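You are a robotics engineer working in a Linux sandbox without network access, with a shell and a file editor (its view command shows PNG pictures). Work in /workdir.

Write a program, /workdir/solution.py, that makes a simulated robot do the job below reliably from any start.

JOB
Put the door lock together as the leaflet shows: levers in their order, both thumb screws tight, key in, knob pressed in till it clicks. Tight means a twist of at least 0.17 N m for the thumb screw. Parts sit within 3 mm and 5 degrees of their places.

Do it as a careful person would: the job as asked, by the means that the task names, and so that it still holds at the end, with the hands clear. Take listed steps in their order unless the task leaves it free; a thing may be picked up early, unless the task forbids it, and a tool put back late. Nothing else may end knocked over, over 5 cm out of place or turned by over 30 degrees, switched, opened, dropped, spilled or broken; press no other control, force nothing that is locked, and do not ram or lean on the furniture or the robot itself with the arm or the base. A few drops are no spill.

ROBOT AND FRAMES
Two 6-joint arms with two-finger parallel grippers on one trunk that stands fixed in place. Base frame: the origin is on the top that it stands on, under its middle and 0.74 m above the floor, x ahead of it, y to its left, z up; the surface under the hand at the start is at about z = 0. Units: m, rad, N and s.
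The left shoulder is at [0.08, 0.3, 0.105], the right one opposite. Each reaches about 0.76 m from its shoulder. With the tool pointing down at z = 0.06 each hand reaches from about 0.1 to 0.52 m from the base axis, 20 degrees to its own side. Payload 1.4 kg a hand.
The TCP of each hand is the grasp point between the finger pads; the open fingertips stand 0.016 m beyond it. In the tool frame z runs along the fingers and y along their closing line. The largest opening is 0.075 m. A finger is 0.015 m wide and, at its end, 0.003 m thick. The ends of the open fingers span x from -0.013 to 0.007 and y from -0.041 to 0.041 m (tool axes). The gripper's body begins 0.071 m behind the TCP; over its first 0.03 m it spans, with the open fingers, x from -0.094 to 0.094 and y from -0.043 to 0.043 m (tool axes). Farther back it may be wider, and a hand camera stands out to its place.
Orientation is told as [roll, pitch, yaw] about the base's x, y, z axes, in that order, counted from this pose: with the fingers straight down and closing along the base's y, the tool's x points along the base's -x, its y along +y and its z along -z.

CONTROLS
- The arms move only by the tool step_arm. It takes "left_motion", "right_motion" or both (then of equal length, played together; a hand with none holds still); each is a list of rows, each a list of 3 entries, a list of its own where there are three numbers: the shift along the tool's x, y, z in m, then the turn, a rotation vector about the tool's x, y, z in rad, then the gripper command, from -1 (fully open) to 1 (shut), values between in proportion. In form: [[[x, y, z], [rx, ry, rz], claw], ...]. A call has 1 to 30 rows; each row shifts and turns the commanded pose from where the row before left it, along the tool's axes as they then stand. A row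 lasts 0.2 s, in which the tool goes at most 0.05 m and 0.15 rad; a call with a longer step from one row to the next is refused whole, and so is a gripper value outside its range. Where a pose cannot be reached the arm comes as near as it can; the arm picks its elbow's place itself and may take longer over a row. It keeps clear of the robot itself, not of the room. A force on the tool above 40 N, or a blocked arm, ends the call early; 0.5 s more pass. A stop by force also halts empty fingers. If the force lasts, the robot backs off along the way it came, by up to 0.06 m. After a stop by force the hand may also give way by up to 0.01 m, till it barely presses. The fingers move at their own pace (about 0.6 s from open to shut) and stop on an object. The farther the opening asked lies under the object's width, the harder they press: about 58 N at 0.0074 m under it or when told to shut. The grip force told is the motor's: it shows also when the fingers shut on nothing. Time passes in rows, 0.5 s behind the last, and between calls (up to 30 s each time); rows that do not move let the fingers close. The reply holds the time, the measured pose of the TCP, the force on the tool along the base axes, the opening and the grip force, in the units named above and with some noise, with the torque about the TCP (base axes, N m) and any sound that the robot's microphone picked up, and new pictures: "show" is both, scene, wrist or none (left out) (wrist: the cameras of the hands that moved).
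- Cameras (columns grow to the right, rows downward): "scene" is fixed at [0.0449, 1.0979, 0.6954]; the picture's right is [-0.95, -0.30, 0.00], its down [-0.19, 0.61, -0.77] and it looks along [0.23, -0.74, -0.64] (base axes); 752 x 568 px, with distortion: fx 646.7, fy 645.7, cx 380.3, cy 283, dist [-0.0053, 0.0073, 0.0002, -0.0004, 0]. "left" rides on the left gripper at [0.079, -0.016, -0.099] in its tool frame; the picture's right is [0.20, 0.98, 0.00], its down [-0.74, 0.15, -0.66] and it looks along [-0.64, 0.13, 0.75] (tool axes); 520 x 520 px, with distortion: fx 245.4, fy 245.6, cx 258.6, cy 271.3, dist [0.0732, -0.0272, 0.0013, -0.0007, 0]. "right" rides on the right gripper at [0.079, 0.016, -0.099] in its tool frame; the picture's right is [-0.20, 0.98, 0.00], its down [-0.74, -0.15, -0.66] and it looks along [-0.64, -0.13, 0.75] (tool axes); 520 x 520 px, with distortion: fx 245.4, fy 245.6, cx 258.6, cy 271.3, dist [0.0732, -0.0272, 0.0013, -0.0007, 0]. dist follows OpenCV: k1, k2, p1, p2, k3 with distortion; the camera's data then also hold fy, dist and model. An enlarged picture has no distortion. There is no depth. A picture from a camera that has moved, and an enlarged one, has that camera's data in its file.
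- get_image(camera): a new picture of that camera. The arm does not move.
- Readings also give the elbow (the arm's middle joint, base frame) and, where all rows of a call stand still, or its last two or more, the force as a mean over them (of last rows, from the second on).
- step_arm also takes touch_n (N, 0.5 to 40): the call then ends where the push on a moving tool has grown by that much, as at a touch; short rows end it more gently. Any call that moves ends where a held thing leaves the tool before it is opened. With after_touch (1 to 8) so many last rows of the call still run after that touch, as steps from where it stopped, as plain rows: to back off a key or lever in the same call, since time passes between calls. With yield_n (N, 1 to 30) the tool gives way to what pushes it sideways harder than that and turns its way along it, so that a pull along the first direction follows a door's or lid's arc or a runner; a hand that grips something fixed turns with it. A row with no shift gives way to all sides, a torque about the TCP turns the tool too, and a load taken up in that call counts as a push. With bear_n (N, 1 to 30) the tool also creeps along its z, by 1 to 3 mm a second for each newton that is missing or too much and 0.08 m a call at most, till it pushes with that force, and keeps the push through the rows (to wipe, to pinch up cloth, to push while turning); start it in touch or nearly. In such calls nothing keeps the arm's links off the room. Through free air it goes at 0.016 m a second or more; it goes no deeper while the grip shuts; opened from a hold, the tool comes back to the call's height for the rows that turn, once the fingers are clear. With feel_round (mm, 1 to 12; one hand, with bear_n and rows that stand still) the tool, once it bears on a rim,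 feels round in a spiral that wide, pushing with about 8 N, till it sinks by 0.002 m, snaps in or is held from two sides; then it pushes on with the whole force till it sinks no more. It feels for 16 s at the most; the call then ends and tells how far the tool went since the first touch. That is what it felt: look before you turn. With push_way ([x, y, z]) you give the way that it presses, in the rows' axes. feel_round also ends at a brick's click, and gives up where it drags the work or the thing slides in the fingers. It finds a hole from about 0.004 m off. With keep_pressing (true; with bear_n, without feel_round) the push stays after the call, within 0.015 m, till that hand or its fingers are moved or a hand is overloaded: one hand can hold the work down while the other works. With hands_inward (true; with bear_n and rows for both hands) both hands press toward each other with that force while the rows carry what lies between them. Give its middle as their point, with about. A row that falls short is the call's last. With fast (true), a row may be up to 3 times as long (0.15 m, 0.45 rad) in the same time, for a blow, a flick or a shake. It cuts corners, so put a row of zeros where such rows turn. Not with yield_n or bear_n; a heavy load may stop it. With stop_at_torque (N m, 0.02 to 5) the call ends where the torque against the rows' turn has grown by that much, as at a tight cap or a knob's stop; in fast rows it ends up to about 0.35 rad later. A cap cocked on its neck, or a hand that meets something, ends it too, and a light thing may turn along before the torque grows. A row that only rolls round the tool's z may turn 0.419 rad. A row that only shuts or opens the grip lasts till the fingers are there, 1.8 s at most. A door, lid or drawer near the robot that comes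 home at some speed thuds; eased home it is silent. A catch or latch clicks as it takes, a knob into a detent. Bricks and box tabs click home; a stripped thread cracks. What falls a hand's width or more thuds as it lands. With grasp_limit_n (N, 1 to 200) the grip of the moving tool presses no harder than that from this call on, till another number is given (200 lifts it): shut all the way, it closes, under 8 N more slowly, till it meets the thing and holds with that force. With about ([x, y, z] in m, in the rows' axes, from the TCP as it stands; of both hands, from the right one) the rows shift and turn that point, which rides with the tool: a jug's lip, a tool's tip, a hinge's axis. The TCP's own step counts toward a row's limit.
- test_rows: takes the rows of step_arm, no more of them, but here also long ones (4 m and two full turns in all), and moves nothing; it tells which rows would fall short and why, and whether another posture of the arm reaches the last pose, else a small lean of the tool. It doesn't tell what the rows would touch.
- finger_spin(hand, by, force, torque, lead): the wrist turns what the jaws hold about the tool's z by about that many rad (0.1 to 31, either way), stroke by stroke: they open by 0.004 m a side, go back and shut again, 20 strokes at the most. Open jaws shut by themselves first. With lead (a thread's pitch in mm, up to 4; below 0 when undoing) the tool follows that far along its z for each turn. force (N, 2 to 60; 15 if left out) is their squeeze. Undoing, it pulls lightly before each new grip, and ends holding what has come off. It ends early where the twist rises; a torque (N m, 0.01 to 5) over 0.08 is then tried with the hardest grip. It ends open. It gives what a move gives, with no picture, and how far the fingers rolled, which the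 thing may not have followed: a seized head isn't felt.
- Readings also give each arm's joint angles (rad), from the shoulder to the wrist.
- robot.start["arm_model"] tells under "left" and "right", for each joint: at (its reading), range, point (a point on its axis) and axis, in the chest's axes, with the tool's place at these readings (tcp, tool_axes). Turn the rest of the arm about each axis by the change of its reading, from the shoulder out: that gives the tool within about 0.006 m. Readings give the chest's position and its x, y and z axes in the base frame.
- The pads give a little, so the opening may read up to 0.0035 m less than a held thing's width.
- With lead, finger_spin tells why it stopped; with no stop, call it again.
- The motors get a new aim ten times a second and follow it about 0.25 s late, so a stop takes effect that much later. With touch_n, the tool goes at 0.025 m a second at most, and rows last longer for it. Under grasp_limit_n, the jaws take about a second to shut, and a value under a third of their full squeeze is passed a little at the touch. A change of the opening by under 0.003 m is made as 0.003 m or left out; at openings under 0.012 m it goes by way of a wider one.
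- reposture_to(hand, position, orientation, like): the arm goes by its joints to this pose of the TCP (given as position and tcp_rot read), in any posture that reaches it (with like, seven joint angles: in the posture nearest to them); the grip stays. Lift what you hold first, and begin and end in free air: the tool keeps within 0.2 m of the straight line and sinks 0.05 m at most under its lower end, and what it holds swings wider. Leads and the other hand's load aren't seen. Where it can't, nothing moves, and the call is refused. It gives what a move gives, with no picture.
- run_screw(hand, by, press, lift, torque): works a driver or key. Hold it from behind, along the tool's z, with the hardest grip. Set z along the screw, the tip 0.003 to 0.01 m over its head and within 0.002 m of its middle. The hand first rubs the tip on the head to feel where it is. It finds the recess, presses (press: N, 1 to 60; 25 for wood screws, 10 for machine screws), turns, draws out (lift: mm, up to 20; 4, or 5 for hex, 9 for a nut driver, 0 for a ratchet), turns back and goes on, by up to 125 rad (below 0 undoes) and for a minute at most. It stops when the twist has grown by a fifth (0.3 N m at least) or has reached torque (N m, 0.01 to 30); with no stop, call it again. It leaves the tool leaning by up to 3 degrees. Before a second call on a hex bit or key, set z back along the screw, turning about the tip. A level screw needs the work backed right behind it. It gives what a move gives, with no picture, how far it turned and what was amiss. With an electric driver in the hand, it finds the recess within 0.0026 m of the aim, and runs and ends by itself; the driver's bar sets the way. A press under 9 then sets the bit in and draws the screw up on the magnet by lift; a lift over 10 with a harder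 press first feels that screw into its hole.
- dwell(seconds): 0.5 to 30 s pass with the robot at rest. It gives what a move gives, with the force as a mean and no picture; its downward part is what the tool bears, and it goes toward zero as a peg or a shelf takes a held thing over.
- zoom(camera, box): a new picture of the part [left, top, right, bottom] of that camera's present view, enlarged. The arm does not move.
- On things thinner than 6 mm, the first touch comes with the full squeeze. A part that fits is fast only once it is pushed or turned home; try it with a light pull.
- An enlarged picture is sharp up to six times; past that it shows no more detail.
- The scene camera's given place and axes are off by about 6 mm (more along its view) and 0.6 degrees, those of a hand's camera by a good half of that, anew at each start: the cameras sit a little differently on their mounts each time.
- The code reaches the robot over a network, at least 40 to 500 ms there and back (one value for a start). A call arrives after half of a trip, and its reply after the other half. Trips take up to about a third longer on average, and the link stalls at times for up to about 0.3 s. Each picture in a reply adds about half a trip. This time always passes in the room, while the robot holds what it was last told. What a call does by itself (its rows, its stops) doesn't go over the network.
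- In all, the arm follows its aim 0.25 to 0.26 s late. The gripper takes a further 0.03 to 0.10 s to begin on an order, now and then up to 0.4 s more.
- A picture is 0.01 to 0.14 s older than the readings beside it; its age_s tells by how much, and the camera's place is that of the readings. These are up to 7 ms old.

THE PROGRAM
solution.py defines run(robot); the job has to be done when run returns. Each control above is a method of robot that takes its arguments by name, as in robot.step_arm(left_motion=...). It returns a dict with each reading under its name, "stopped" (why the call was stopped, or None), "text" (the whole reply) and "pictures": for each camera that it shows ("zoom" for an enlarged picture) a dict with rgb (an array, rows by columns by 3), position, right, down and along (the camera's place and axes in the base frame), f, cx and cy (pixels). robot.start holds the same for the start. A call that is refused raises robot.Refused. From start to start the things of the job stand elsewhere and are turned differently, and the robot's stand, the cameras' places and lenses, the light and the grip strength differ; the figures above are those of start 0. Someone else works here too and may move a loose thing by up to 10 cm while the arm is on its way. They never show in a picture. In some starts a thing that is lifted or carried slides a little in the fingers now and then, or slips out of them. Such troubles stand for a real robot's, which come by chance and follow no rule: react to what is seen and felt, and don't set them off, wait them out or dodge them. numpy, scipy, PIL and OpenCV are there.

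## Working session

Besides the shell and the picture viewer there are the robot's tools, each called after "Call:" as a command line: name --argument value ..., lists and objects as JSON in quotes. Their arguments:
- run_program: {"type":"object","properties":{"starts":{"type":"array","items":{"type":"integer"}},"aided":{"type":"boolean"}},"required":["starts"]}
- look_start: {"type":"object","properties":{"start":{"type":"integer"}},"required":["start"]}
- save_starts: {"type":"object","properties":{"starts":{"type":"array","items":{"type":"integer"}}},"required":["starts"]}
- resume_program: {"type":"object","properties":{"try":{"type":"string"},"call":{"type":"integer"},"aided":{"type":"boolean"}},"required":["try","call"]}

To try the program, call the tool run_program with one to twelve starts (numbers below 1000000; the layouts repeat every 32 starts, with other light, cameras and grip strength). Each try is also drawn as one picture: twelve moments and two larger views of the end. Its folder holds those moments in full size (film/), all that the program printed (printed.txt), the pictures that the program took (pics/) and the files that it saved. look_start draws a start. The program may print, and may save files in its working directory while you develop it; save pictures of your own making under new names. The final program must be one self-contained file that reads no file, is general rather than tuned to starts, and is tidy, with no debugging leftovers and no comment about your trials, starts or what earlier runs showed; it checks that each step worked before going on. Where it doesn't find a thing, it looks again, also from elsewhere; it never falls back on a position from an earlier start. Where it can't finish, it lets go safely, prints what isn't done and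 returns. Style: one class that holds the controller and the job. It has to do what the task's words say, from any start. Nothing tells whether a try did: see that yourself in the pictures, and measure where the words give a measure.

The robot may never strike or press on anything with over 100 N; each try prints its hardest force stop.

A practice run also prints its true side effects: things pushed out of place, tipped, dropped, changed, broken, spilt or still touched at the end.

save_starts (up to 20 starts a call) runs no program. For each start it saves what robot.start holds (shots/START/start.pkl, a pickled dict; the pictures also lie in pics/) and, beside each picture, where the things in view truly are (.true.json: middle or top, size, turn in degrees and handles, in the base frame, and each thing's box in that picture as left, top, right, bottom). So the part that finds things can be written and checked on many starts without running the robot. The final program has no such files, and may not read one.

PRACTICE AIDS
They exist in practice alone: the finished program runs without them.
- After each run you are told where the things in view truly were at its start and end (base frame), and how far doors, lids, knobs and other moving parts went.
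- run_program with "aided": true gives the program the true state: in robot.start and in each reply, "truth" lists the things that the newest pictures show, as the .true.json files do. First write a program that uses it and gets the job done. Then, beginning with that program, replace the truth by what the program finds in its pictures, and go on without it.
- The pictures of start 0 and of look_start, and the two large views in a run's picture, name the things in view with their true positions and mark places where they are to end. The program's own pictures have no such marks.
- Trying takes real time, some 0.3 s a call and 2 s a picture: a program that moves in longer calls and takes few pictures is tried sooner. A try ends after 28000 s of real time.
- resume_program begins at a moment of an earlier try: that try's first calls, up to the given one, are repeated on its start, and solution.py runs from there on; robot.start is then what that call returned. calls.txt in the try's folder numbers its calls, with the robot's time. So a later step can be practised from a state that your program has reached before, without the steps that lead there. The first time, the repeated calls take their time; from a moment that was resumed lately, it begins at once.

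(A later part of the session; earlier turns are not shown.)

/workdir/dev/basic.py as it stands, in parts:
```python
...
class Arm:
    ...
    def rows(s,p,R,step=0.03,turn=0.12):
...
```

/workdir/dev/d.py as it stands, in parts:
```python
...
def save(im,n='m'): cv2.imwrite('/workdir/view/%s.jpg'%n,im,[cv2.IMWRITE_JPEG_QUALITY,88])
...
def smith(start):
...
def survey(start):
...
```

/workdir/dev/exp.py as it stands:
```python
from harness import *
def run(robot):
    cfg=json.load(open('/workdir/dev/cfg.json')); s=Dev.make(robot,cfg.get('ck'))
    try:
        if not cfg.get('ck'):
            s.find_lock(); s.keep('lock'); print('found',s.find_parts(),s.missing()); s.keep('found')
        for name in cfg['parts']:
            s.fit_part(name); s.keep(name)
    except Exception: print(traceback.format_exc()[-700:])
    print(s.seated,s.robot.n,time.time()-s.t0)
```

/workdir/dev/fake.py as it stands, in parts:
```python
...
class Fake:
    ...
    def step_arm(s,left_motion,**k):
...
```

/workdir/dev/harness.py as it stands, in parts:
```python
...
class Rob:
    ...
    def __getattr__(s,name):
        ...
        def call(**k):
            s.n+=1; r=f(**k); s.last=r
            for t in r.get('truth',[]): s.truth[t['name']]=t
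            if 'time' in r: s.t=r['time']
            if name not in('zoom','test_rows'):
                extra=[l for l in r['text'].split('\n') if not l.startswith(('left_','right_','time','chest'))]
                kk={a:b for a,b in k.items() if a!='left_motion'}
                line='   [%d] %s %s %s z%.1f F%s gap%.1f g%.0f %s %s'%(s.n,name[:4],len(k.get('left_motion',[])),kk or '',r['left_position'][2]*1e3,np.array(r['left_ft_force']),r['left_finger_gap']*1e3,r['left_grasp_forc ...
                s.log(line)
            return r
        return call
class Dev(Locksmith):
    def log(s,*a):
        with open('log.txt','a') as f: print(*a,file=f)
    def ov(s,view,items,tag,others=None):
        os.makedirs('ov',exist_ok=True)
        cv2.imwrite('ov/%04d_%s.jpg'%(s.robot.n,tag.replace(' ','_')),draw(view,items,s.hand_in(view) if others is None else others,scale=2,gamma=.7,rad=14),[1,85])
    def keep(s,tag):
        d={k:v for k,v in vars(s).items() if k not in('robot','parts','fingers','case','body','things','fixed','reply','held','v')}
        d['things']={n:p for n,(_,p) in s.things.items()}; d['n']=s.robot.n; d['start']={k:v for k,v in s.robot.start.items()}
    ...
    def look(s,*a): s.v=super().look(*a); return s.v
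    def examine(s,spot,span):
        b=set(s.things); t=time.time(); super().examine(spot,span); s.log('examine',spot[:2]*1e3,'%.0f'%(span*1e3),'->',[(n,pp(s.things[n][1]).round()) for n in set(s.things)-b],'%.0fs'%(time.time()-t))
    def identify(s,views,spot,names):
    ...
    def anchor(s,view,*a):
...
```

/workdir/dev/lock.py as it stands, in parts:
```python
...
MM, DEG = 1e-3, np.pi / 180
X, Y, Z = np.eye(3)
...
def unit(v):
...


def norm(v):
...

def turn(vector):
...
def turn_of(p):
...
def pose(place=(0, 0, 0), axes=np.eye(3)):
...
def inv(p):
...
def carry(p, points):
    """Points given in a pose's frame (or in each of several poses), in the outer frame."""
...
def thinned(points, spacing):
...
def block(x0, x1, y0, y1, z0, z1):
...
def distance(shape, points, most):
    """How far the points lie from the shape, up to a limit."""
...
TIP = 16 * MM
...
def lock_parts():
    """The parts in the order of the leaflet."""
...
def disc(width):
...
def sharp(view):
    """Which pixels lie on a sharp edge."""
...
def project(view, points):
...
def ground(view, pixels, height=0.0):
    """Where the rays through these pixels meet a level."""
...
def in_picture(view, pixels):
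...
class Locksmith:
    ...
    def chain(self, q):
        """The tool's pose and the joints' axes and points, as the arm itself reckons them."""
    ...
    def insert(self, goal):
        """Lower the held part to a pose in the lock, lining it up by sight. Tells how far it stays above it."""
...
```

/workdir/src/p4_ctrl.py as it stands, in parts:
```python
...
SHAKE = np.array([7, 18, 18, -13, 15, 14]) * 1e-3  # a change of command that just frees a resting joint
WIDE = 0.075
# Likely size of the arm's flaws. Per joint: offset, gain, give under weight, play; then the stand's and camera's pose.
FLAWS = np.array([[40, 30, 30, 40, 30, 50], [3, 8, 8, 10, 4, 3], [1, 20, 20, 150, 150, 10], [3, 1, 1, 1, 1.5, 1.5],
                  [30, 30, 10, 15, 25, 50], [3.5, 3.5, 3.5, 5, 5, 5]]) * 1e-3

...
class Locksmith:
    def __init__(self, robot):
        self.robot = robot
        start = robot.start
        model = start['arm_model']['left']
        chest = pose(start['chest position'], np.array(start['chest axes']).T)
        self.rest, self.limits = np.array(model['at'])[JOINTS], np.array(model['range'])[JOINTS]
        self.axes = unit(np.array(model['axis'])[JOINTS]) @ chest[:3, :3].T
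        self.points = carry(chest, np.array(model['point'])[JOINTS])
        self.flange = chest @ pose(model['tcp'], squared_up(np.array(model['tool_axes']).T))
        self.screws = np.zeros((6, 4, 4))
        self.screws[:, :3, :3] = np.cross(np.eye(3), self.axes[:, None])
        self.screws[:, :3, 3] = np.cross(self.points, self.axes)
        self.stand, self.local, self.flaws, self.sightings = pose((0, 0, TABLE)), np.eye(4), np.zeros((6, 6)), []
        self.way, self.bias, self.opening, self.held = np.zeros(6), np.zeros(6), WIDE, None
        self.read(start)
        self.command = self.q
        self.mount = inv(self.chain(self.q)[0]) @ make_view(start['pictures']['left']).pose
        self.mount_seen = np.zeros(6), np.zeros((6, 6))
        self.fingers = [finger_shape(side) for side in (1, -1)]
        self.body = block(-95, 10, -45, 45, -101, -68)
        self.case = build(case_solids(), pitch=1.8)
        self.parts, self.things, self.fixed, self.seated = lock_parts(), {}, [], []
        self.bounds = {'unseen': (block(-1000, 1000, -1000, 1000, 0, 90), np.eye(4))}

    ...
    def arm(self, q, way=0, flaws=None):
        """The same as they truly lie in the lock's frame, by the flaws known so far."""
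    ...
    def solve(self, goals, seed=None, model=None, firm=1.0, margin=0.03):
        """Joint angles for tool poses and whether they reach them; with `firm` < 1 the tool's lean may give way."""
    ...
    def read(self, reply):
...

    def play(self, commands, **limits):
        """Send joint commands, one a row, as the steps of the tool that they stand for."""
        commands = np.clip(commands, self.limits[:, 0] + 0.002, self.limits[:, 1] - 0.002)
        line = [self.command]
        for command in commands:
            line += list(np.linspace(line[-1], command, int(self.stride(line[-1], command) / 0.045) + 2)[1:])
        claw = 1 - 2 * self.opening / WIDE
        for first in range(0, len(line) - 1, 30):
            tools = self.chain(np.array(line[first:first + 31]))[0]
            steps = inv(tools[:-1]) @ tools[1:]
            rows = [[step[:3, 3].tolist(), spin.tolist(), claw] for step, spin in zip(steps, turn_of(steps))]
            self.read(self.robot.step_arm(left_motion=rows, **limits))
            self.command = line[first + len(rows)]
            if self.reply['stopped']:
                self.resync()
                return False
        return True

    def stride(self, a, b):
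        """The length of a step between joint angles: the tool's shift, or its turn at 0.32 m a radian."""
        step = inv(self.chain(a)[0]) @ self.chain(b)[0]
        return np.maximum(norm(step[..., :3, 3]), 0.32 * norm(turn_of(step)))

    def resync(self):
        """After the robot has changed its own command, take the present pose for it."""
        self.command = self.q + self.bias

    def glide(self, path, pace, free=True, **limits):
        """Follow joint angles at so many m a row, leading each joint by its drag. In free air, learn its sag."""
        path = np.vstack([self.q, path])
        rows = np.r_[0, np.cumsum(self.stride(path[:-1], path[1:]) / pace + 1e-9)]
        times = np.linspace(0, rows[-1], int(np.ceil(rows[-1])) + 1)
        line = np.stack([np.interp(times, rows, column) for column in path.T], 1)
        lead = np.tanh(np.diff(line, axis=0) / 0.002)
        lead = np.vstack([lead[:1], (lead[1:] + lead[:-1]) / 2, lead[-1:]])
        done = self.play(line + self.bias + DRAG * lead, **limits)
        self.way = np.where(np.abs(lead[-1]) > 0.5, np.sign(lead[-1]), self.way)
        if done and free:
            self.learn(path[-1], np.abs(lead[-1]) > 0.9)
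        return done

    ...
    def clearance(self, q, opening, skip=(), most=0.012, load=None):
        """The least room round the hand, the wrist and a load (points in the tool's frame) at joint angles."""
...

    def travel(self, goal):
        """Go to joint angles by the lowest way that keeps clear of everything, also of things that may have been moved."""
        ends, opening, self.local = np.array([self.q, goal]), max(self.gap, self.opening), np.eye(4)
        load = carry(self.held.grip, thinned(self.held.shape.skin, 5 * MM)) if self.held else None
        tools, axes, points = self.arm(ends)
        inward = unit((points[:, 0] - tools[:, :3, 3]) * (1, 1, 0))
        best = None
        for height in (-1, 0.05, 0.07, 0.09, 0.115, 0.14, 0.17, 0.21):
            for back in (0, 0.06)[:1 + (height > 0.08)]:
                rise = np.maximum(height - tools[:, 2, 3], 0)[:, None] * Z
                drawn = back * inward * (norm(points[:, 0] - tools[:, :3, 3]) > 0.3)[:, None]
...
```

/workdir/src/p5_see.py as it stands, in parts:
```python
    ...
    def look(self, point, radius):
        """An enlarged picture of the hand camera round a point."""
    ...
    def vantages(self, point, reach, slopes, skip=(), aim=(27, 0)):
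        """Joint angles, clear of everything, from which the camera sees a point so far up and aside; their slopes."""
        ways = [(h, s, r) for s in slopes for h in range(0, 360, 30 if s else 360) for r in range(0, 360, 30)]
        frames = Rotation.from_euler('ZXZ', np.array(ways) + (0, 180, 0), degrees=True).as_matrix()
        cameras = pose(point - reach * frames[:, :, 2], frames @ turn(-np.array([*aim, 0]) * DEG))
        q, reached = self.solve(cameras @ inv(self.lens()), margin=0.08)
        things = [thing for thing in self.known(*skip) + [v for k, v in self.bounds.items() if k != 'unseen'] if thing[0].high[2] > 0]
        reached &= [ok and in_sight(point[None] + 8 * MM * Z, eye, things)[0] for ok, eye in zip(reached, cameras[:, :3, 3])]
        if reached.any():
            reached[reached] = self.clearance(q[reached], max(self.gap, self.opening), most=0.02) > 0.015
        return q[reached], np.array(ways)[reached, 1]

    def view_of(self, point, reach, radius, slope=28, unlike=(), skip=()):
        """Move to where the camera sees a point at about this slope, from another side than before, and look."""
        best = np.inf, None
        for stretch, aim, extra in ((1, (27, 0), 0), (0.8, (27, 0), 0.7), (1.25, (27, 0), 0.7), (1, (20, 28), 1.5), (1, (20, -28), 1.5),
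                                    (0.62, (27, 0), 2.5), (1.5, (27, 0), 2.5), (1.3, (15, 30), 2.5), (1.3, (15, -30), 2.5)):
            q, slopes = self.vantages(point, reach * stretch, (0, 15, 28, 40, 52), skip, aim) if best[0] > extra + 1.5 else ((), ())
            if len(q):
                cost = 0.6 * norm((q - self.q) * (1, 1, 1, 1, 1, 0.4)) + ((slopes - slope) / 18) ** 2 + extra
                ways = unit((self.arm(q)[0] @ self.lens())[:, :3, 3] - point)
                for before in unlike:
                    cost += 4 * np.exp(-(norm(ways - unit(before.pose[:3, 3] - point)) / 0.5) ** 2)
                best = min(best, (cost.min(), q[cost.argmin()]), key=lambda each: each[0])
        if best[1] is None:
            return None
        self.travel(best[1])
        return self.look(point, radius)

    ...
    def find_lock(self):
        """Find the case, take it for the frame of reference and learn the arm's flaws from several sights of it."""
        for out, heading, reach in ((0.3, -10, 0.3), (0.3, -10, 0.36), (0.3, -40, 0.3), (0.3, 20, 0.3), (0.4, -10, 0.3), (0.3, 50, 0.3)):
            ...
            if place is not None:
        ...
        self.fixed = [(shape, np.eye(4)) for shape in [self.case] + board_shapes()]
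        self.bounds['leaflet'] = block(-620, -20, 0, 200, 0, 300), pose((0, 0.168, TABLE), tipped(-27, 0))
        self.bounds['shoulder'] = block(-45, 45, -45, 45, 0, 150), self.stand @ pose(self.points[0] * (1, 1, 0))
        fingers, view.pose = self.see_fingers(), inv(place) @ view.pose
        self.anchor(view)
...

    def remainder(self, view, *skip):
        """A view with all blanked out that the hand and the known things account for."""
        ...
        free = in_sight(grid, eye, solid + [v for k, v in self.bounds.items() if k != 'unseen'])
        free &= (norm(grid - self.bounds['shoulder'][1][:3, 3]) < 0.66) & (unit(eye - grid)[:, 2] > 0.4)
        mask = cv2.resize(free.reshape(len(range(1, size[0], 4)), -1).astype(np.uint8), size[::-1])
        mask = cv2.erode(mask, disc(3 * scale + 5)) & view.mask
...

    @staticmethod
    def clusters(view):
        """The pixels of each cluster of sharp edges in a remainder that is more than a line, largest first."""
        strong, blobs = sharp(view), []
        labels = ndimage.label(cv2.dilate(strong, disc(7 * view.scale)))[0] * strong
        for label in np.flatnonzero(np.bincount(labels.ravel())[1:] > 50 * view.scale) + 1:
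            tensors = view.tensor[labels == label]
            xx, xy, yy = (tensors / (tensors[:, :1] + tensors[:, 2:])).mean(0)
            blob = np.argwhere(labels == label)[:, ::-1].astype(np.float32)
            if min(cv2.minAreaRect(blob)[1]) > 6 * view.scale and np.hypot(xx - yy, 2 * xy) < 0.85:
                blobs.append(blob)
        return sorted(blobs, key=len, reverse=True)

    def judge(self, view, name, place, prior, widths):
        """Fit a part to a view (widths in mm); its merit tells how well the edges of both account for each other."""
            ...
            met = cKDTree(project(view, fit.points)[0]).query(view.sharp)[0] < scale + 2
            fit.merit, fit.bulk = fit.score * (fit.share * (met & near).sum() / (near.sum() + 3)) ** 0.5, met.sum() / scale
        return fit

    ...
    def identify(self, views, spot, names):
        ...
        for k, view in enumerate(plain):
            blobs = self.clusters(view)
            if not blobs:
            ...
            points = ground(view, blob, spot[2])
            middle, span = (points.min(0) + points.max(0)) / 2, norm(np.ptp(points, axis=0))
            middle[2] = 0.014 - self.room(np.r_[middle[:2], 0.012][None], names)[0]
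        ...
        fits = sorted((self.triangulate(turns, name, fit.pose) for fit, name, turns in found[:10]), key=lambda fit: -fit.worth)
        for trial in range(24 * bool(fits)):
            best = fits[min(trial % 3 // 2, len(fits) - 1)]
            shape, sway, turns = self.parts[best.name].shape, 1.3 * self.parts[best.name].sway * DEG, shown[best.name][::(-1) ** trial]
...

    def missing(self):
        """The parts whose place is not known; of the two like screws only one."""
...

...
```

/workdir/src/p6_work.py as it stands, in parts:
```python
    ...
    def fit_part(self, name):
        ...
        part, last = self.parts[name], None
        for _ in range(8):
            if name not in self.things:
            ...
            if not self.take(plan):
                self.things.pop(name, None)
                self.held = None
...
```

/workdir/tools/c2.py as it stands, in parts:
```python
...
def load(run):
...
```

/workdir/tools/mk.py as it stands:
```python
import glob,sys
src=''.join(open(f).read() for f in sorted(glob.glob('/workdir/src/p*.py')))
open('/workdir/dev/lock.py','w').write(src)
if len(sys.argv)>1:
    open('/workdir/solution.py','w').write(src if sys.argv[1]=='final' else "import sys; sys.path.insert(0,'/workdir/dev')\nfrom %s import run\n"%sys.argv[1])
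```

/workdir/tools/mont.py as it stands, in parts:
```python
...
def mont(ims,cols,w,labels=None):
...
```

View /workdir/view/m.jpg

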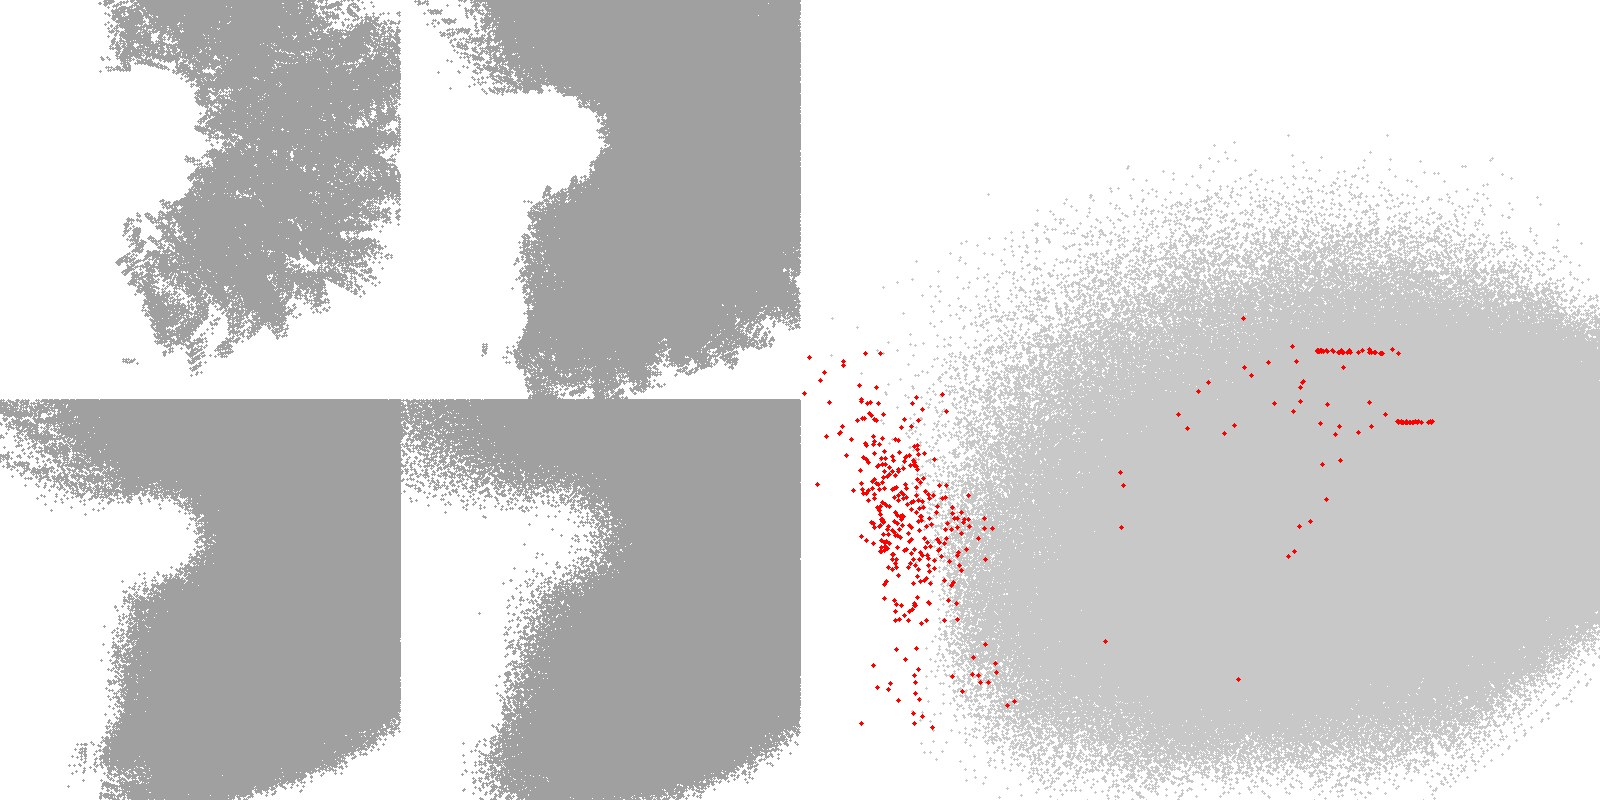

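```bash
cd /workdir && cat > tools/t_body2.py <<'E'
import sys,re; sys.path.insert(0,'/workdir/dev')
from d import *
from scipy.optimize import minimize
ok,bad=pickle.load(open('/workdir/view/body.pkl','rb')); s=smith(pickle.load(open('/workdir/shots/4/start.pkl','rb')))
ok=np.unique(ok.round(3),axis=0); Q=np.vstack([ok,bad]); y=np.r_[np.zeros(len(ok)),np.ones(len(bad))]
T,a,p=s.chain(Q)
def seg(P,a,b):
    t=np.clip(np.sum((P-a)*(b-a),-1)/np.sum((b-a)**2,-1),0,1); return norm(P-a-t[...,None]*(b-a))
def balls(v):
    B=[(0,k*v[0],5,v[1]) for k in(1,-1)]+[(v[2],k*v[3],-85,v[4]) for k in(1,-1)]+[(v[5],k*v[3],-75,v[4]) for k in (1,-1)]+[(v[6],-16,-99,v[7]),(-44,0,-125,v[8]),(-44,0,-170,v[8])]
    return np.array(B)*MM
def room(v,sel=slice(None)):
    B=balls(v); P=carry(T[sel],B[:,:3]); r=B[:,3]; pp_=p[sel]; w=v*MM
    d1=(seg(P,np.array([.06,.3,0]),np.array([.06,.3,w[9]]))-r).min(1)-.06
    d2=(seg(P,pp_[:,1:2],pp_[:,2:3])-r).min(1)-w[10]
    d3=(seg(np.concatenate([P,pp_[:,3:4]],1),np.array([w[11],0,0]),np.array([w[12],0,.4]))-np.r_[r,.04]).min(1)-w[13]
    return np.c_[d1,d2,d3]
v=np.array([37,12,-75,25,25,-10,79,25,40,100,45,0,-100,50.])
sel=np.flatnonzero((room(v).min(1)<.06)|(y>0))
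def loss(u):
    m=room(u,sel).min(1)/.002; z=np.where(y[sel]>0,m,-m); return np.sum(np.log1p(np.logaddexp(0,z))*np.where(y[sel]>0,3,1))+np.sum((u-v)**2)/1500
r=minimize(loss,v,method='Powell',options=dict(maxiter=12)); u=r.x; print(u.round(),r.fun)
R=room(u); m=R.min(1)*1e3
for th in(-5,0,3,6,10,15): print(th,'bad missed',(m[y>0]>th).sum(),'ok refused',(m[y==0]<th).sum())
print(np.bincount(R[y>0].argmin(1))); i=np.flatnonzero((y>0)&(m>8))[:8]; print(np.c_[Q[i],R[i]*1e3])
E
python tools/t_body2.py
```

```text
[  45.   19.  -74.   42.   56.  -22.   77.   30.   40.   80.   29.    5. -210.   47.] 467.97290930112126
-5 bad missed 92 ok refused 64
0 bad missed 45 ok refused 137
3 bad missed 34 ok refused 199
6 bad missed 27 ok refused 271
10 bad missed 18 ok refused 382
15 bad missed 11 ok refused 505
[240  99 126]
[[ -1.57   0.02   2.22   1.35   1.54   0.68  13.49  32.83 334.96]
 [  1.37  -0.24   2.25   0.97   1.56   1.85  80.83  85.34  10.97]
 [  1.5   -0.29   2.43   1.13   1.59  -1.37   8.18  14.8   31.07]
 [ -1.99  -0.31   2.39   1.21   1.58   1.28   8.73  12.61 300.22]
 [  1.41  -0.27   2.36   1.29   1.37  -1.97  18.1   17.37  39.24]
 [  1.39  -0.01   2.23   1.29   1.61  -0.66  24.31  44.59  38.39]
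 [ -1.51  -0.42   2.41   1.14   1.78   1.09  14.06  17.85 326.46]
 [ -1.28   0.18   2.18   1.37   1.45  -1.04  15.85  38.39 337.92]]
```

```bash
cd /workdir && python - <<'E'
s=open('src/p4_ctrl.py').read()
s=s.replace('''WIDE = 0.075
''','''WIDE = 0.075
BALLS = np.array([(0, 45, 5, 19), (0, -45, 5, 19), (-74, 42, -85, 56), (-74, -42, -85, 56), (-22, 42, -75, 56), (-22, -42, -75, 56),
                  (77, -16, -99, 30), (-44, 0, -170, 40)]) * MM  # about the room that the robot keeps between its hand and itself
''')
s=s.replace('''        self.command = self.q
        self.mount =''','''        self.command, self.astray = self.q, False
        self.mount =''')
a=s.index('    def play('); b=s.index('    def stride(')
s=s[:a]+'''    def rows(self, line):
        """The steps of the tool between joint angles."""
        tools = self.chain(np.array(line))[0]
        steps = inv(tools[:-1]) @ tools[1:]
        return [[step[:3, 3].tolist(), spin.tolist(), 1 - 2 * self.opening / WIDE] for step, spin in zip(steps, turn_of(steps))]

    def play(self, commands, **limits):
        """Send joint commands, one a row. Tells whether all were carried out."""
        line = [self.command]
        for command in np.clip(commands, self.limits[:, 0] + 0.002, self.limits[:, 1] - 0.002):
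            line += list(np.linspace(line[-1], command, int(self.stride(line[-1], command) / 0.045) + 2)[1:])
        for first in range(0, len(line) - 1, 30):
            self.read(self.robot.step_arm(left_motion=self.rows(line[first:first + 31]), **limits))
            self.command = line[first:first + 31][-1]
            if self.reply['stopped'] or 'out of reach' in self.reply['text']:
                self.command, self.astray = self.q + self.bias, True
                return False
        return True

'''+s[b:]
a=s.index('    def resync('); b=s.index('    def glide(')
s=s[:a]+'''    def resync(self):
        """After the robot has changed its own command, give it a known one. This needs free air."""
        command = np.clip(self.q + self.bias, self.limits[:, 0] + 0.01, self.limits[:, 1] - 0.01)
        tool = self.chain(command)[0]
        try:
            self.read(self.robot.reposture_to(hand='left', position=tool[:3, 3].tolist(), like=np.insert(command, 2, 0).tolist(),
                                              orientation=Rotation.from_matrix(tool[:3, :3] * (-1, 1, -1)).as_euler('xyz').tolist()))
            self.command, self.astray = command, False
        except self.robot.Refused:
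            pass

'''+s[b:]
s=s.replace('''    def travel(self, goal):''','''    def elbow_room(self, q):
        """About how far the hand keeps from the shoulder, the upper arm and the robot's pole."""
        tool, _, points = self.chain(q)
        balls, foot, out = carry(tool, BALLS[:, :3]), self.points[0] * (1, 1, 0), np.inf
        for a, b, radius in ((foot, foot + 0.08 * Z, 0.06), (points[..., 1:2, :], points[..., 2:3, :], 0.03), (0 * X, 0.4 * Z - 0.2 * X, 0.05)):
            share = np.clip(np.sum((balls - a) * (b - a), -1) / norm(b - a) ** 2, 0, 1)[..., None]
            out = np.minimum(out, (norm(balls - a - share * (b - a)) - BALLS[:, 3]).min(-1) - radius)
        return out

    def allowed(self, path):
        """Whether the robot would follow these joint angles; it is asked only where the hand comes near its body."""
        if self.elbow_room(path).min() > 0.025:
            return True
        line = np.vstack([self.command, path[::-1][::1 + len(path) // 30][::-1] + self.bias])
        return 'fall short' not in self.robot.test_rows(left_motion=self.rows(line))['text']

    def ways_to(self, goal):
        """Paths to joint angles, from the straight one to ever higher and wider ones."""
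        ends = np.array([self.q, goal])
        tools, _, points = self.arm(ends)
        out = (tools[:, :3, 3] - points[:, 0]) * (1, 1, 0)
        easier = unit(out) * (np.clip(norm(out), 0.27, np.maximum(norm(out) - 0.06, 0.3)) - norm(out))[:, None]
        for height in (-1, 0.05, 0.07, 0.09, 0.115, 0.14, 0.17, 0.21):
            for drawn in (0 * easier, easier)[:1 + (height > 0.06)]:
                rise = np.maximum(height - tools[:, 2, 3], 0)[:, None] * Z
                via = self.solve(pose([0.5 * rise + drawn * (norm(out) < 0.27)[:, None] / 4, rise + drawn]) @ tools, ends, firm=0.2)[0]
                marks = np.array([ends[0], via[0, 0], via[1, 0], via[1, 1], via[0, 1], ends[1]])
                counts = (self.stride(marks[:-1], marks[1:]) / 0.012).astype(int) + 2
                yield np.vstack([marks[:1]] + [np.linspace(a, b, n)[1:] for a, b, n in zip(marks, marks[1:], counts)])

    def travel(self, goal):''')
a=s.index('        ends, opening, self.local')
s=s[:a]+'''        if self.astray:
            self.resync()
        self.local, best = np.eye(4), None
        load = carry(self.held.grip, thinned(self.held.shape.skin, 5 * MM)) if self.held else None
        for path in self.ways_to(goal):
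            room = self.clearance(path, max(self.gap, self.opening), most=0.025, load=load)
            gone = np.r_[0, np.cumsum(self.stride(path[:-1], path[1:]))]
            left, lowest = gone[-1] - gone, carry(self.arm(path)[0], TIP * Z[None] if load is None else load)[..., 2].min(1)
            spare = min((room - np.minimum(np.minimum(room[0] + 0.15 * gone, room[-1] + 0.15 * left) - MM, 0.014)).min(),
                        (lowest - np.minimum(np.minimum(lowest[0] + 0.3 * gone, lowest[-1] + 0.3 * left) - 0.01, 0.04)).min())
            if (best is None or spare > best[0]) and spare > -0.03 and self.allowed(path[1:]):
                best = spare, path, np.minimum(0.004 + 1.3 * room, 0.012 + 0.6 * np.minimum(gone, left))
                if spare >= 0:
                    break
        return best is not None and self.glide(best[1][1:], np.clip(best[2][1:], 0.005, 0.028 if self.held else 0.038))
'''
open('src/p4_ctrl.py','w').write(s)
s=open('src/p5_see.py').read()
s=s.replace("        if reached.any():\n            reached[reached]","        reached &= self.elbow_room(q) > 0.025\n        if reached.any():\n            reached[reached]")
s=s.replace('''        if best[1] is None:
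            return None
        self.travel(best[1])
        return self.look(point, radius)''','''        return self.look(point, radius) if best[1] is not None and self.travel(best[1]) else None''')
s=s.replace('''        self.bounds['shoulder'] = block(-45, 45, -45, 45, 0, 150), self.stand @ pose(self.points[0] * (1, 1, 0))
''','''        self.bounds['shoulder'] = block(-42, 42, -42, 42, 0, 140), self.stand @ pose(self.points[0] * (1, 1, 0))
        self.bounds['foot'] = block(-38, 38, -102, 102, 0, 22), self.bounds['shoulder'][1]
''')
s=s.replace('''        free &= (norm(grid - self.bounds['shoulder'][1][:3, 3]) < 0.66) & (unit(eye - grid)[:, 2] > 0.4)
''','''        free &= (np.abs(carry(inv(self.stand), grid)[:, :2] - FIELD.mean(0)) < np.ptp(FIELD, axis=0) / 2).all(1) & (unit(eye - grid)[:, 2] > 0.4)
''')
open('src/p5_see.py','w').write(s)
s=open('src/p4_ctrl.py').read()
s=s.replace("WIDE = 0.075\n","WIDE = 0.075\nFIELD = np.array([(0.07, -0.08), (0.64, 0.8)])  # the part of the table that the left arm can work on\n")
open('src/p4_ctrl.py','w').write(s)
s=open('dev/d.py').read()
s=s.replace("    D.s=s;","    s.bounds['foot'] = block(-38, 38, -102, 102, 0, 22), s.bounds['shoulder'][1]\n    D.s=s;")
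open('dev/d.py','w').write(s)
E
python tools/mk.py; cat > tools/t_blob.py <<'E'
import sys; sys.path.insert(0,'/workdir/dev')
from d import *
ims=[]
for st in [int(a) for a in sys.argv[1:]]:
    D=survey(st); s=D.s; s.gap=.075; hit=set(); false=0; im=np.full((560,900,3),255,np.uint8); P=lambda p:(int(560+p[0]*1e3),int(280-p[1]*1e3))
    for n,c,t in D.true: cv2.circle(im,P(c),int(max(t['size'])*500),(0,200,0),1); cv2.putText(im,n[:5],P(c),0,.4,(0,130,0))
    for v in D.views:
        if v.tag!='survey': continue
        r=s.remainder(v)
        for b in s.clusters(r):
            G=ground(v,b,.008); c=(G.min(0)+G.max(0))/2
            for g in G[::3]: cv2.circle(im,P(g),0,(120,120,120))
            m=[i for i,(n,cc,t) in enumerate(D.true) if norm(c[:2]-cc[:2])<max(t['size'])/2+.012]; hit|=set(m); false+=not m
            cv2.circle(im,P(c),4,(255,0,0) if m else (0,0,255),-1)
    print(st,'missed',[D.true[i][0] for i in range(len(D.true)) if i not in hit],'false',false); ims.append(im)
save(mont(ims[:6],3,600))
E
python tools/t_blob.py 32 33 36 42 45 49 62 0 1 3 4 6 10 13 17 20 30
```

```text
32 missed [] false 18
33 missed [] false 31
36 missed ['follower'] false 19
42 missed [] false 20
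45 missed [] false 20
49 missed ['first screw'] false 19
62 missed ['first screw'] false 21
0 missed [] false 25
1 missed [] false 37
3 missed [] false 19
4 missed [] false 16
6 missed [] false 9
10 missed [] false 18
13 missed [] false 14
17 missed ['first screw'] false 16
20 missed [] false 13
30 missed [] false 8
```

View /workdir/view/m.jpg

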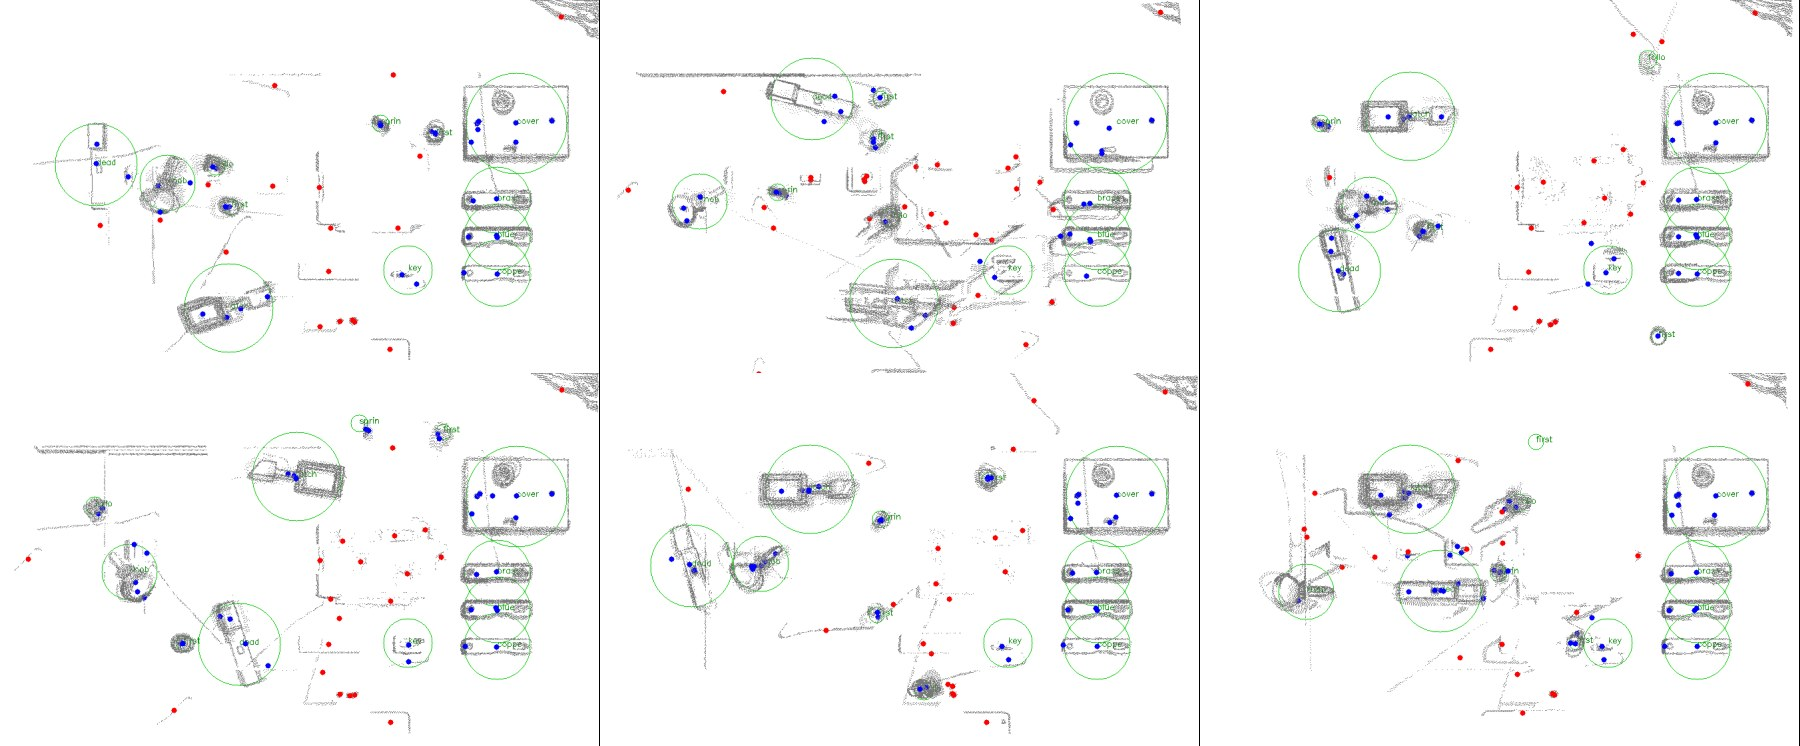

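```bash
cd /workdir && python - <<'E'
s=open('src/p5_see.py').read()
a=s.index('    def missing(')
s=s[:a]+'''    def busy_spots(self, views):
        """Points on the table, and how densely edges of more than one direction that nothing accounts for lie round each."""
        spots = carry(self.stand, np.mgrid[FIELD[0, 0]:FIELD[1, 0]:0.005, FIELD[0, 1]:FIELD[1, 1]:0.005, 0.02:0.021].reshape(3, -1).T)
        total, count = np.zeros(len(spots)), 0.5
        for view in views:
            rest, pixels = self.remainder(view), project(view, spots)[0]
            edges = rest.tensor * (sharp(rest) / (rest.tensor[..., 0] + rest.tensor[..., 2] + 1))[..., None].astype(np.float32)
            xx, xy, yy = cv2.GaussianBlur(edges, (0, 0), 9 * rest.scale).transpose(2, 0, 1) * rest.scale
            seen = in_picture(rest, pixels)
            x, y = np.round(pixels[seen]).astype(int).T
            total[seen] += (xx + yy - np.hypot(xx - yy, 2 * xy))[y, x]
            count = count + seen
        return spots, total / count

    def missing(self):
        """The parts whose place is not surely known; of the two like screws only one."""
        names = [name for name in self.parts if self.merits.get(name, 0) < 1.2 * self.parts[name].clear]
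        return [name for name in names if name != 'second screw' or 'first screw' not in names]

    def examine(self, spot):
        """Look at a spot from two sides and note the parts that lie there."""
        views, radius = [], 0.125
        for _ in range(2):
            view = self.view_of(spot, 0.24, 0.15, unlike=views)
            if view is None:
                continue
            self.anchor(view)
            if not views:
                points = self.cluster_at(self.remainder(view, *self.missing()), spot)
                if points is None:
                    continue
                spot, radius = (points.min(0) + points.max(0)) / 2, np.clip(norm(np.ptp(points, axis=0)) / 2 + 0.035, 0.06, 0.125)
            views.append(self.look(spot, radius))
        while views and self.missing():
            fits = self.identify(views, spot, self.missing())
            if not fits or fits[0].merit <= self.merits.get(fits[0].name, self.parts[fits[0].name].clear):
                return
            name, shape = fits[0].name, self.parts[fits[0].name].shape
            self.things[name], self.merits[name] = (shape, fits[0].pose), fits[0].merit
            if distance(shape, carry(inv(fits[0].pose), spot[None]), 0.02)[0] < 0.02:
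                return

    def search(self, centres, tries):
        """Look down on these places, then closely at the busiest spots, till no part is missing or so many were in vain."""
        views = []
        for centre in centres:
            view = self.view_of(np.array([*centre[:2], 0]), 0.32, 0.2, 0)
            if view:
                self.anchor(view, 4, 1)
                views.append(view)
        spots, heat = self.busy_spots(views)
        while self.missing() and tries and heat.max() > 0.01:
            spot, before = spots[heat.argmax()], dict(self.merits)
            self.examine(spot)
            tries -= self.merits == before
            heat[norm(spots - spot) < 0.03] = 0
            for shape, place in (self.things[name] for name in self.merits if self.merits[name] != before.get(name)):
                heat *= distance(shape, carry(inv(place), spots), 0.04) ** 3 / 0.04 ** 3
        return not self.missing()

    def find_parts(self, near=None):
        """Find the parts that are missing: near a place if one is given, then all over the table."""
        rounds = [([(x, y) for i, x in enumerate(xs) for y in ys[::(-1) ** i]], 7)
                  for xs, ys in (((0.22, 0.01, -0.2, -0.41), (-0.14, 0.1)), ((-0.45, -0.3, -0.1, 0.12, 0.3), (0.2, -0.02, -0.2)))]
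        if near is not None:
            rounds[:0] = [([near], 2), ([near + 0.1 * turn(Z * a * DEG)[:, 0] for a in (45, 135, 225, 315)], 4)]
        for centres, tries in rounds:
            if self.search(centres, tries) or len(self.things) == len(self.parts):
                break
        self.merits = dict.fromkeys(self.things, 1)
        self.bounds.pop('unseen', None)

    def forget(self, name):
        self.things.pop(name, None)
        self.merits.pop(name, None)
'''
a=s.index('    @staticmethod\n    def clusters'); b=s.index('    def judge(')
s=s[:a]+'''    @staticmethod
    def cluster_at(view, spot):
        """The points of the cluster of sharp edges at a spot in a remainder, or None. Mere lines do not count."""
        strong, blobs = sharp(view), []
        labels = ndimage.label(cv2.dilate(strong, disc(7 * view.scale)))[0] * strong
        for label in np.flatnonzero(np.bincount(labels.ravel())[1:] > 50 * view.scale) + 1:
            tensors = view.tensor[labels == label]
            xx, xy, yy = (tensors / (tensors[:, :1] + tensors[:, 2:])).mean(0)
            points = ground(view, np.argwhere(labels == label)[:, ::-1], spot[2])
            if np.hypot(xx - yy, 2 * xy) < 0.9 and norm(points - spot).min() < 0.035:
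                blobs.append(points[norm(points - spot) < 0.16])
        return min(blobs, key=lambda points: (norm(points - spot).min() + 0.012) / len(points) ** 0.5, default=None)

'''+s[b:]
a=s.index('            blobs = self.clusters(view)'); b=s.index('            middle, span =')
s=s[:a]+'''            points = self.cluster_at(view, spot)
            if points is None:
                continue
'''+s[b:]
s=s.replace("fit.merit, fit.bulk = fit.score * (fit.share * (met & near).sum() / (near.sum() + 3)) ** 0.5, met.sum() / scale",
"shown = min(fit.share, fit.count * 0.8 * MM / shape.size)\n            fit.merit, fit.bulk = fit.score * (shown * (met & near).sum() / (near.sum() + 3)) ** 0.5, met.sum() / scale")
s=s.replace("        for trial in range(24 * bool(fits)):\n","        for trial in range(24):\n            if not fits or not 0.1 < fits[0].merit < 0.5 + 0.1 * (trial < 6):\n                break\n")
s=s.replace("self.bounds['leaflet'] = block(-620, -20, 0, 200, 0, 300)","self.bounds['leaflet'] = block(-570, -25, 0, 200, 0, 300)")
open('src/p5_see.py','w').write(s)
s=open('src/p4_ctrl.py').read()
s=s.replace("self.parts, self.things, self.fixed, self.seated = lock_parts(), {}, [], []","self.parts, self.things, self.merits, self.fixed, self.seated = lock_parts(), {}, {}, [], []")
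open('src/p4_ctrl.py','w').write(s)
s=open('src/p6_work.py').read()
s=s.replace("self.things.pop(name, None)","self.forget(name)")
open('src/p6_work.py','w').write(s)
s=open('dev/harness.py').read()
s=s.replace("def examine(s,spot,span):","def examine(s,spot):").replace("super().examine(spot,span)","super().examine(spot)").replace("'%.0f'%(span*1e3),","")
s=s.replace("('left_','right_','time','chest')","('left_','right_','time','chest','left joints allow')")
open('dev/harness.py','w').write(s)
E
sed -i 's/block(-620, -20, 0, 200/block(-570, -25, 0, 200/' dev/d.py; python tools/mk.py; cat > tools/t_blob.py <<'E'
import sys; sys.path.insert(0,'/workdir/dev')
from d import *
ims=[]
for st in [int(a) for a in sys.argv[1:]]:
    D=survey(st); s=D.s; s.gap=.075; left=list(D.true); seq=''
    P,heat=s.busy_spots([v for v in D.views if v.tag=='survey']); im=cv2.applyColorMap((np.sqrt(heat/.25).clip(0,1)*255).astype(np.uint8).reshape(114,-1)[::-1,::-1],cv2.COLORMAP_JET); ims.append(im); low=1
    while left and heat.max()>.005 and seq.count('.')<15:
        c=P[heat.argmax()]; h=heat.max(); heat[norm(P-c)<.03]=0
        def dist(t,p):
            n,cc,t=t; a=(t['yaw']+90)*DEG; q=(p-cc)@turn(Z*a); sz=np.array(t['size'][:2]) if max(t['size'])>.09 else np.ones(2)*max(t['size'])*.7
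            return norm(np.maximum(np.abs(q[...,:2])-sz/2,0))
        t=min(left,key=lambda t:dist(t,c))
        if dist(t,c)<.02: left=[u for u in left if u is not t]; seq+=t[0][0]; heat*=np.minimum(dist(t,P)/.04,1)**3; low=h
        else: seq+='.'
    print(st,seq,'lowest %.3f'%low,[t[0] for t in left])
save(mont([cv2.resize(i,None,fx=4,fy=4) for i in ims[:6]],3,500))
E
python tools/t_blob.py 32 33 36 42 45 49 62 0 1 3 4 6 10 13 17 20 30
```

```text
Traceback (most recent call last):
  File "/workdir/tools/t_blob.py", line 6, in <module>
    P,heat=s.busy_spots([v for v in D.views if v.tag=='survey']); im=cv2.applyColorMap((np.sqrt(heat/.25).clip(0,1)*255).astype(np.uint8).reshape(114,-1)[::-1,::-1],cv2.COLORMAP_JET); ims.append(im); low=1
                                                                                       ~~~~~~~~~~~~~~~~~~~~~~~~~~~~~~~~~~~~~~~~~~~~~~~~~~~~~~~~~~^^^^^^^^
ValueError: cannot reshape array of size 20240 into shape (114,newaxis)
```

```bash
cd /workdir && sed -i 's/reshape(114,-1)/reshape(115,-1)/' tools/t_blob.py && python tools/t_blob.py 32 33 36 42 45 49 62 0 1 3 4 6 10 13 17 20 30
```

```text
32 fklcfs.fbbcd...k lowest 0.086 []
33 fkclfsbbfcd..k lowest 0.109 []
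36 kffcls.fbbcd.k lowest 0.103 []
42 fkfcl.fbbscd..k lowest 0.097 []
45 cfk.flbbcfsd...k lowest 0.067 []
49 fklcs.fbbcd......f....k lowest 0.049 []
62 fklfc.bbfdcsk lowest 0.139 []
0 fkcfl.bfbdcs.........k lowest 0.104 []
1 kfffclbcsbd.k lowest 0.150 []
3 fs.cklfbcbfd...k lowest 0.075 []
4 kflcf.bfbscd...k lowest 0.084 []
6 kflbffbc..sc.d..k lowest 0.080 []
10 fc.lbfbfckds.k lowest 0.112 []
13 klfcffbb.scd..k lowest 0.104 []
17 flfkbbs.ccd...k..f lowest 0.063 []
20 flcfkbbc.dfk......s lowest 0.053 []
30 kfclbb.cfsfd..k lowest 0.092 []
```

```bash
cd /workdir && python - <<'E'
s=open('src/p5_see.py').read()
s=s.replace('''        spots, heat = self.busy_spots(views)
''','''        spots, heat = self.busy_spots(views)
        for home in [home for name in self.missing() for home in self.parts[name].homes[:1]]:
            heat[norm((spots - home[:3, 3])[:, :2]).argmin()] += 0.15
''').replace("for y in ys[::(-1) ** i]], 7)","for y in ys[::(-1) ** i]], 9)")
open('src/p5_see.py','w').write(s)
E
sed -i 's/for _ in range(8):$/for _ in range(self.tries):/' src/p6_work.py; sed -i 's/^class Dev(Locksmith):/class Dev(Locksmith):\n    tries=1/' dev/harness.py;  echo '{"parts":["latch bolt"]}' > dev/cfg.json; python tools/mk.py exp
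```

```text
(no output)
```

Call:
run_program --starts '[7]'

```text
start 7: the program ran to its end; ended at 337 s after 178 calls; force stops 0; side effects: none; picture: runs/019_start7/film.png
truly, at the start (base frame, m): latch bolt middle [0.435, 0.495, 0.022], turned -90.0 degrees; spindle follower middle [0.378, 0.406, 0.026], turned -109.0 degrees; coil spring middle [0.505, 0.267, 0.006], turned -81.0 degrees; dead bolt middle [0.173, 0.532, 0.022], turned -75.0 degrees; brass lock lever middle [0.31, 0.064, 0.023], turned -90.0 degrees; copper lock lever middle [0.2, 0.064, 0.023], turned -90.0 degrees; blued lock lever middle [0.255, 0.064, 0.023], turned -90.0 degrees; lock cover middle [0.425, 0.035, 0.03], turned -90.0 degrees; door key middle [0.205, 0.198, 0.05], turned -90.0 degrees; thumb screw middle [0.284, 0.557, 0.025], turned 174.0 degrees; thumb screw middle [0.219, 0.421, 0.025], turned 55.0 degrees; door knob middle [0.317, 0.607, 0.027], turned -112.0 degrees; lock case middle [0.33, 0.25, 0.026], turned -90.0 degrees; lock parts board middle [0.33, 0.25, 0.026], turned -90.0 degrees; door lock leaflet middle [0.61, 0.516, 0.133], turned -91.0 degrees; striped cloth middle [0.626, -0.116, 0.026], its own corners [[0.558, -0.107, 0.001], [0.621, -0.235, 0.001], [0.604, -0.209, 0.057], [0.653, 0.046, 0.001]], 18% lying open
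truly, at the end (base frame, m): latch bolt middle [0.356, 0.227, 0.029], turned -90.0 degrees; spindle follower middle [0.378, 0.406, 0.026], turned -109.0 degrees; coil spring middle [0.505, 0.267, 0.006], turned -81.0 degrees; dead bolt middle [0.173, 0.532, 0.022], turned -75.0 degrees; brass lock lever middle [0.31, 0.064, 0.023], turned -90.0 degrees; copper lock lever middle [0.2, 0.064, 0.023], turned -90.0 degrees; blued lock lever middle [0.255, 0.064, 0.023], turned -90.0 degrees; lock cover middle [0.425, 0.035, 0.03], turned -90.0 degrees; door key middle [0.205, 0.198, 0.05], turned -90.0 degrees; thumb screw middle [0.284, 0.557, 0.025], turned 174.0 degrees; thumb screw middle [0.219, 0.421, 0.025], turned 55.0 degrees; door knob middle [0.317, 0.607, 0.027], turned -112.0 degrees; lock case middle [0.33, 0.25, 0.026], turned -90.0 degrees; lock parts board middle [0.33, 0.25, 0.026], turned -90.0 degrees; striped cloth middle [0.626, -0.116, 0.026], its own corners [[0.558, -0.107, 0.001], [0.621, -0.235, 0.001], [0.604, -0.209, 0.057], [0.653, 0.046, 0.001]], 18% lying open; door lock leaflet middle [0.61, 0.516, 0.133], turned -91.0 degrees
found None []
Traceback (most recent call last):
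  File "/workdir/dev/exp.py", line 8, in run
    s.fit_part(name); s.keep(name)
    ~~~~~~~~~~^^^^^^
  File "/workdir/dev/lock.py", line 1443, in fit_part
    raise Stuck(f'the {name} would not go into its place')
lock.Stuck: the latch bolt would not go into its place

[] 178 459.121022939682
```

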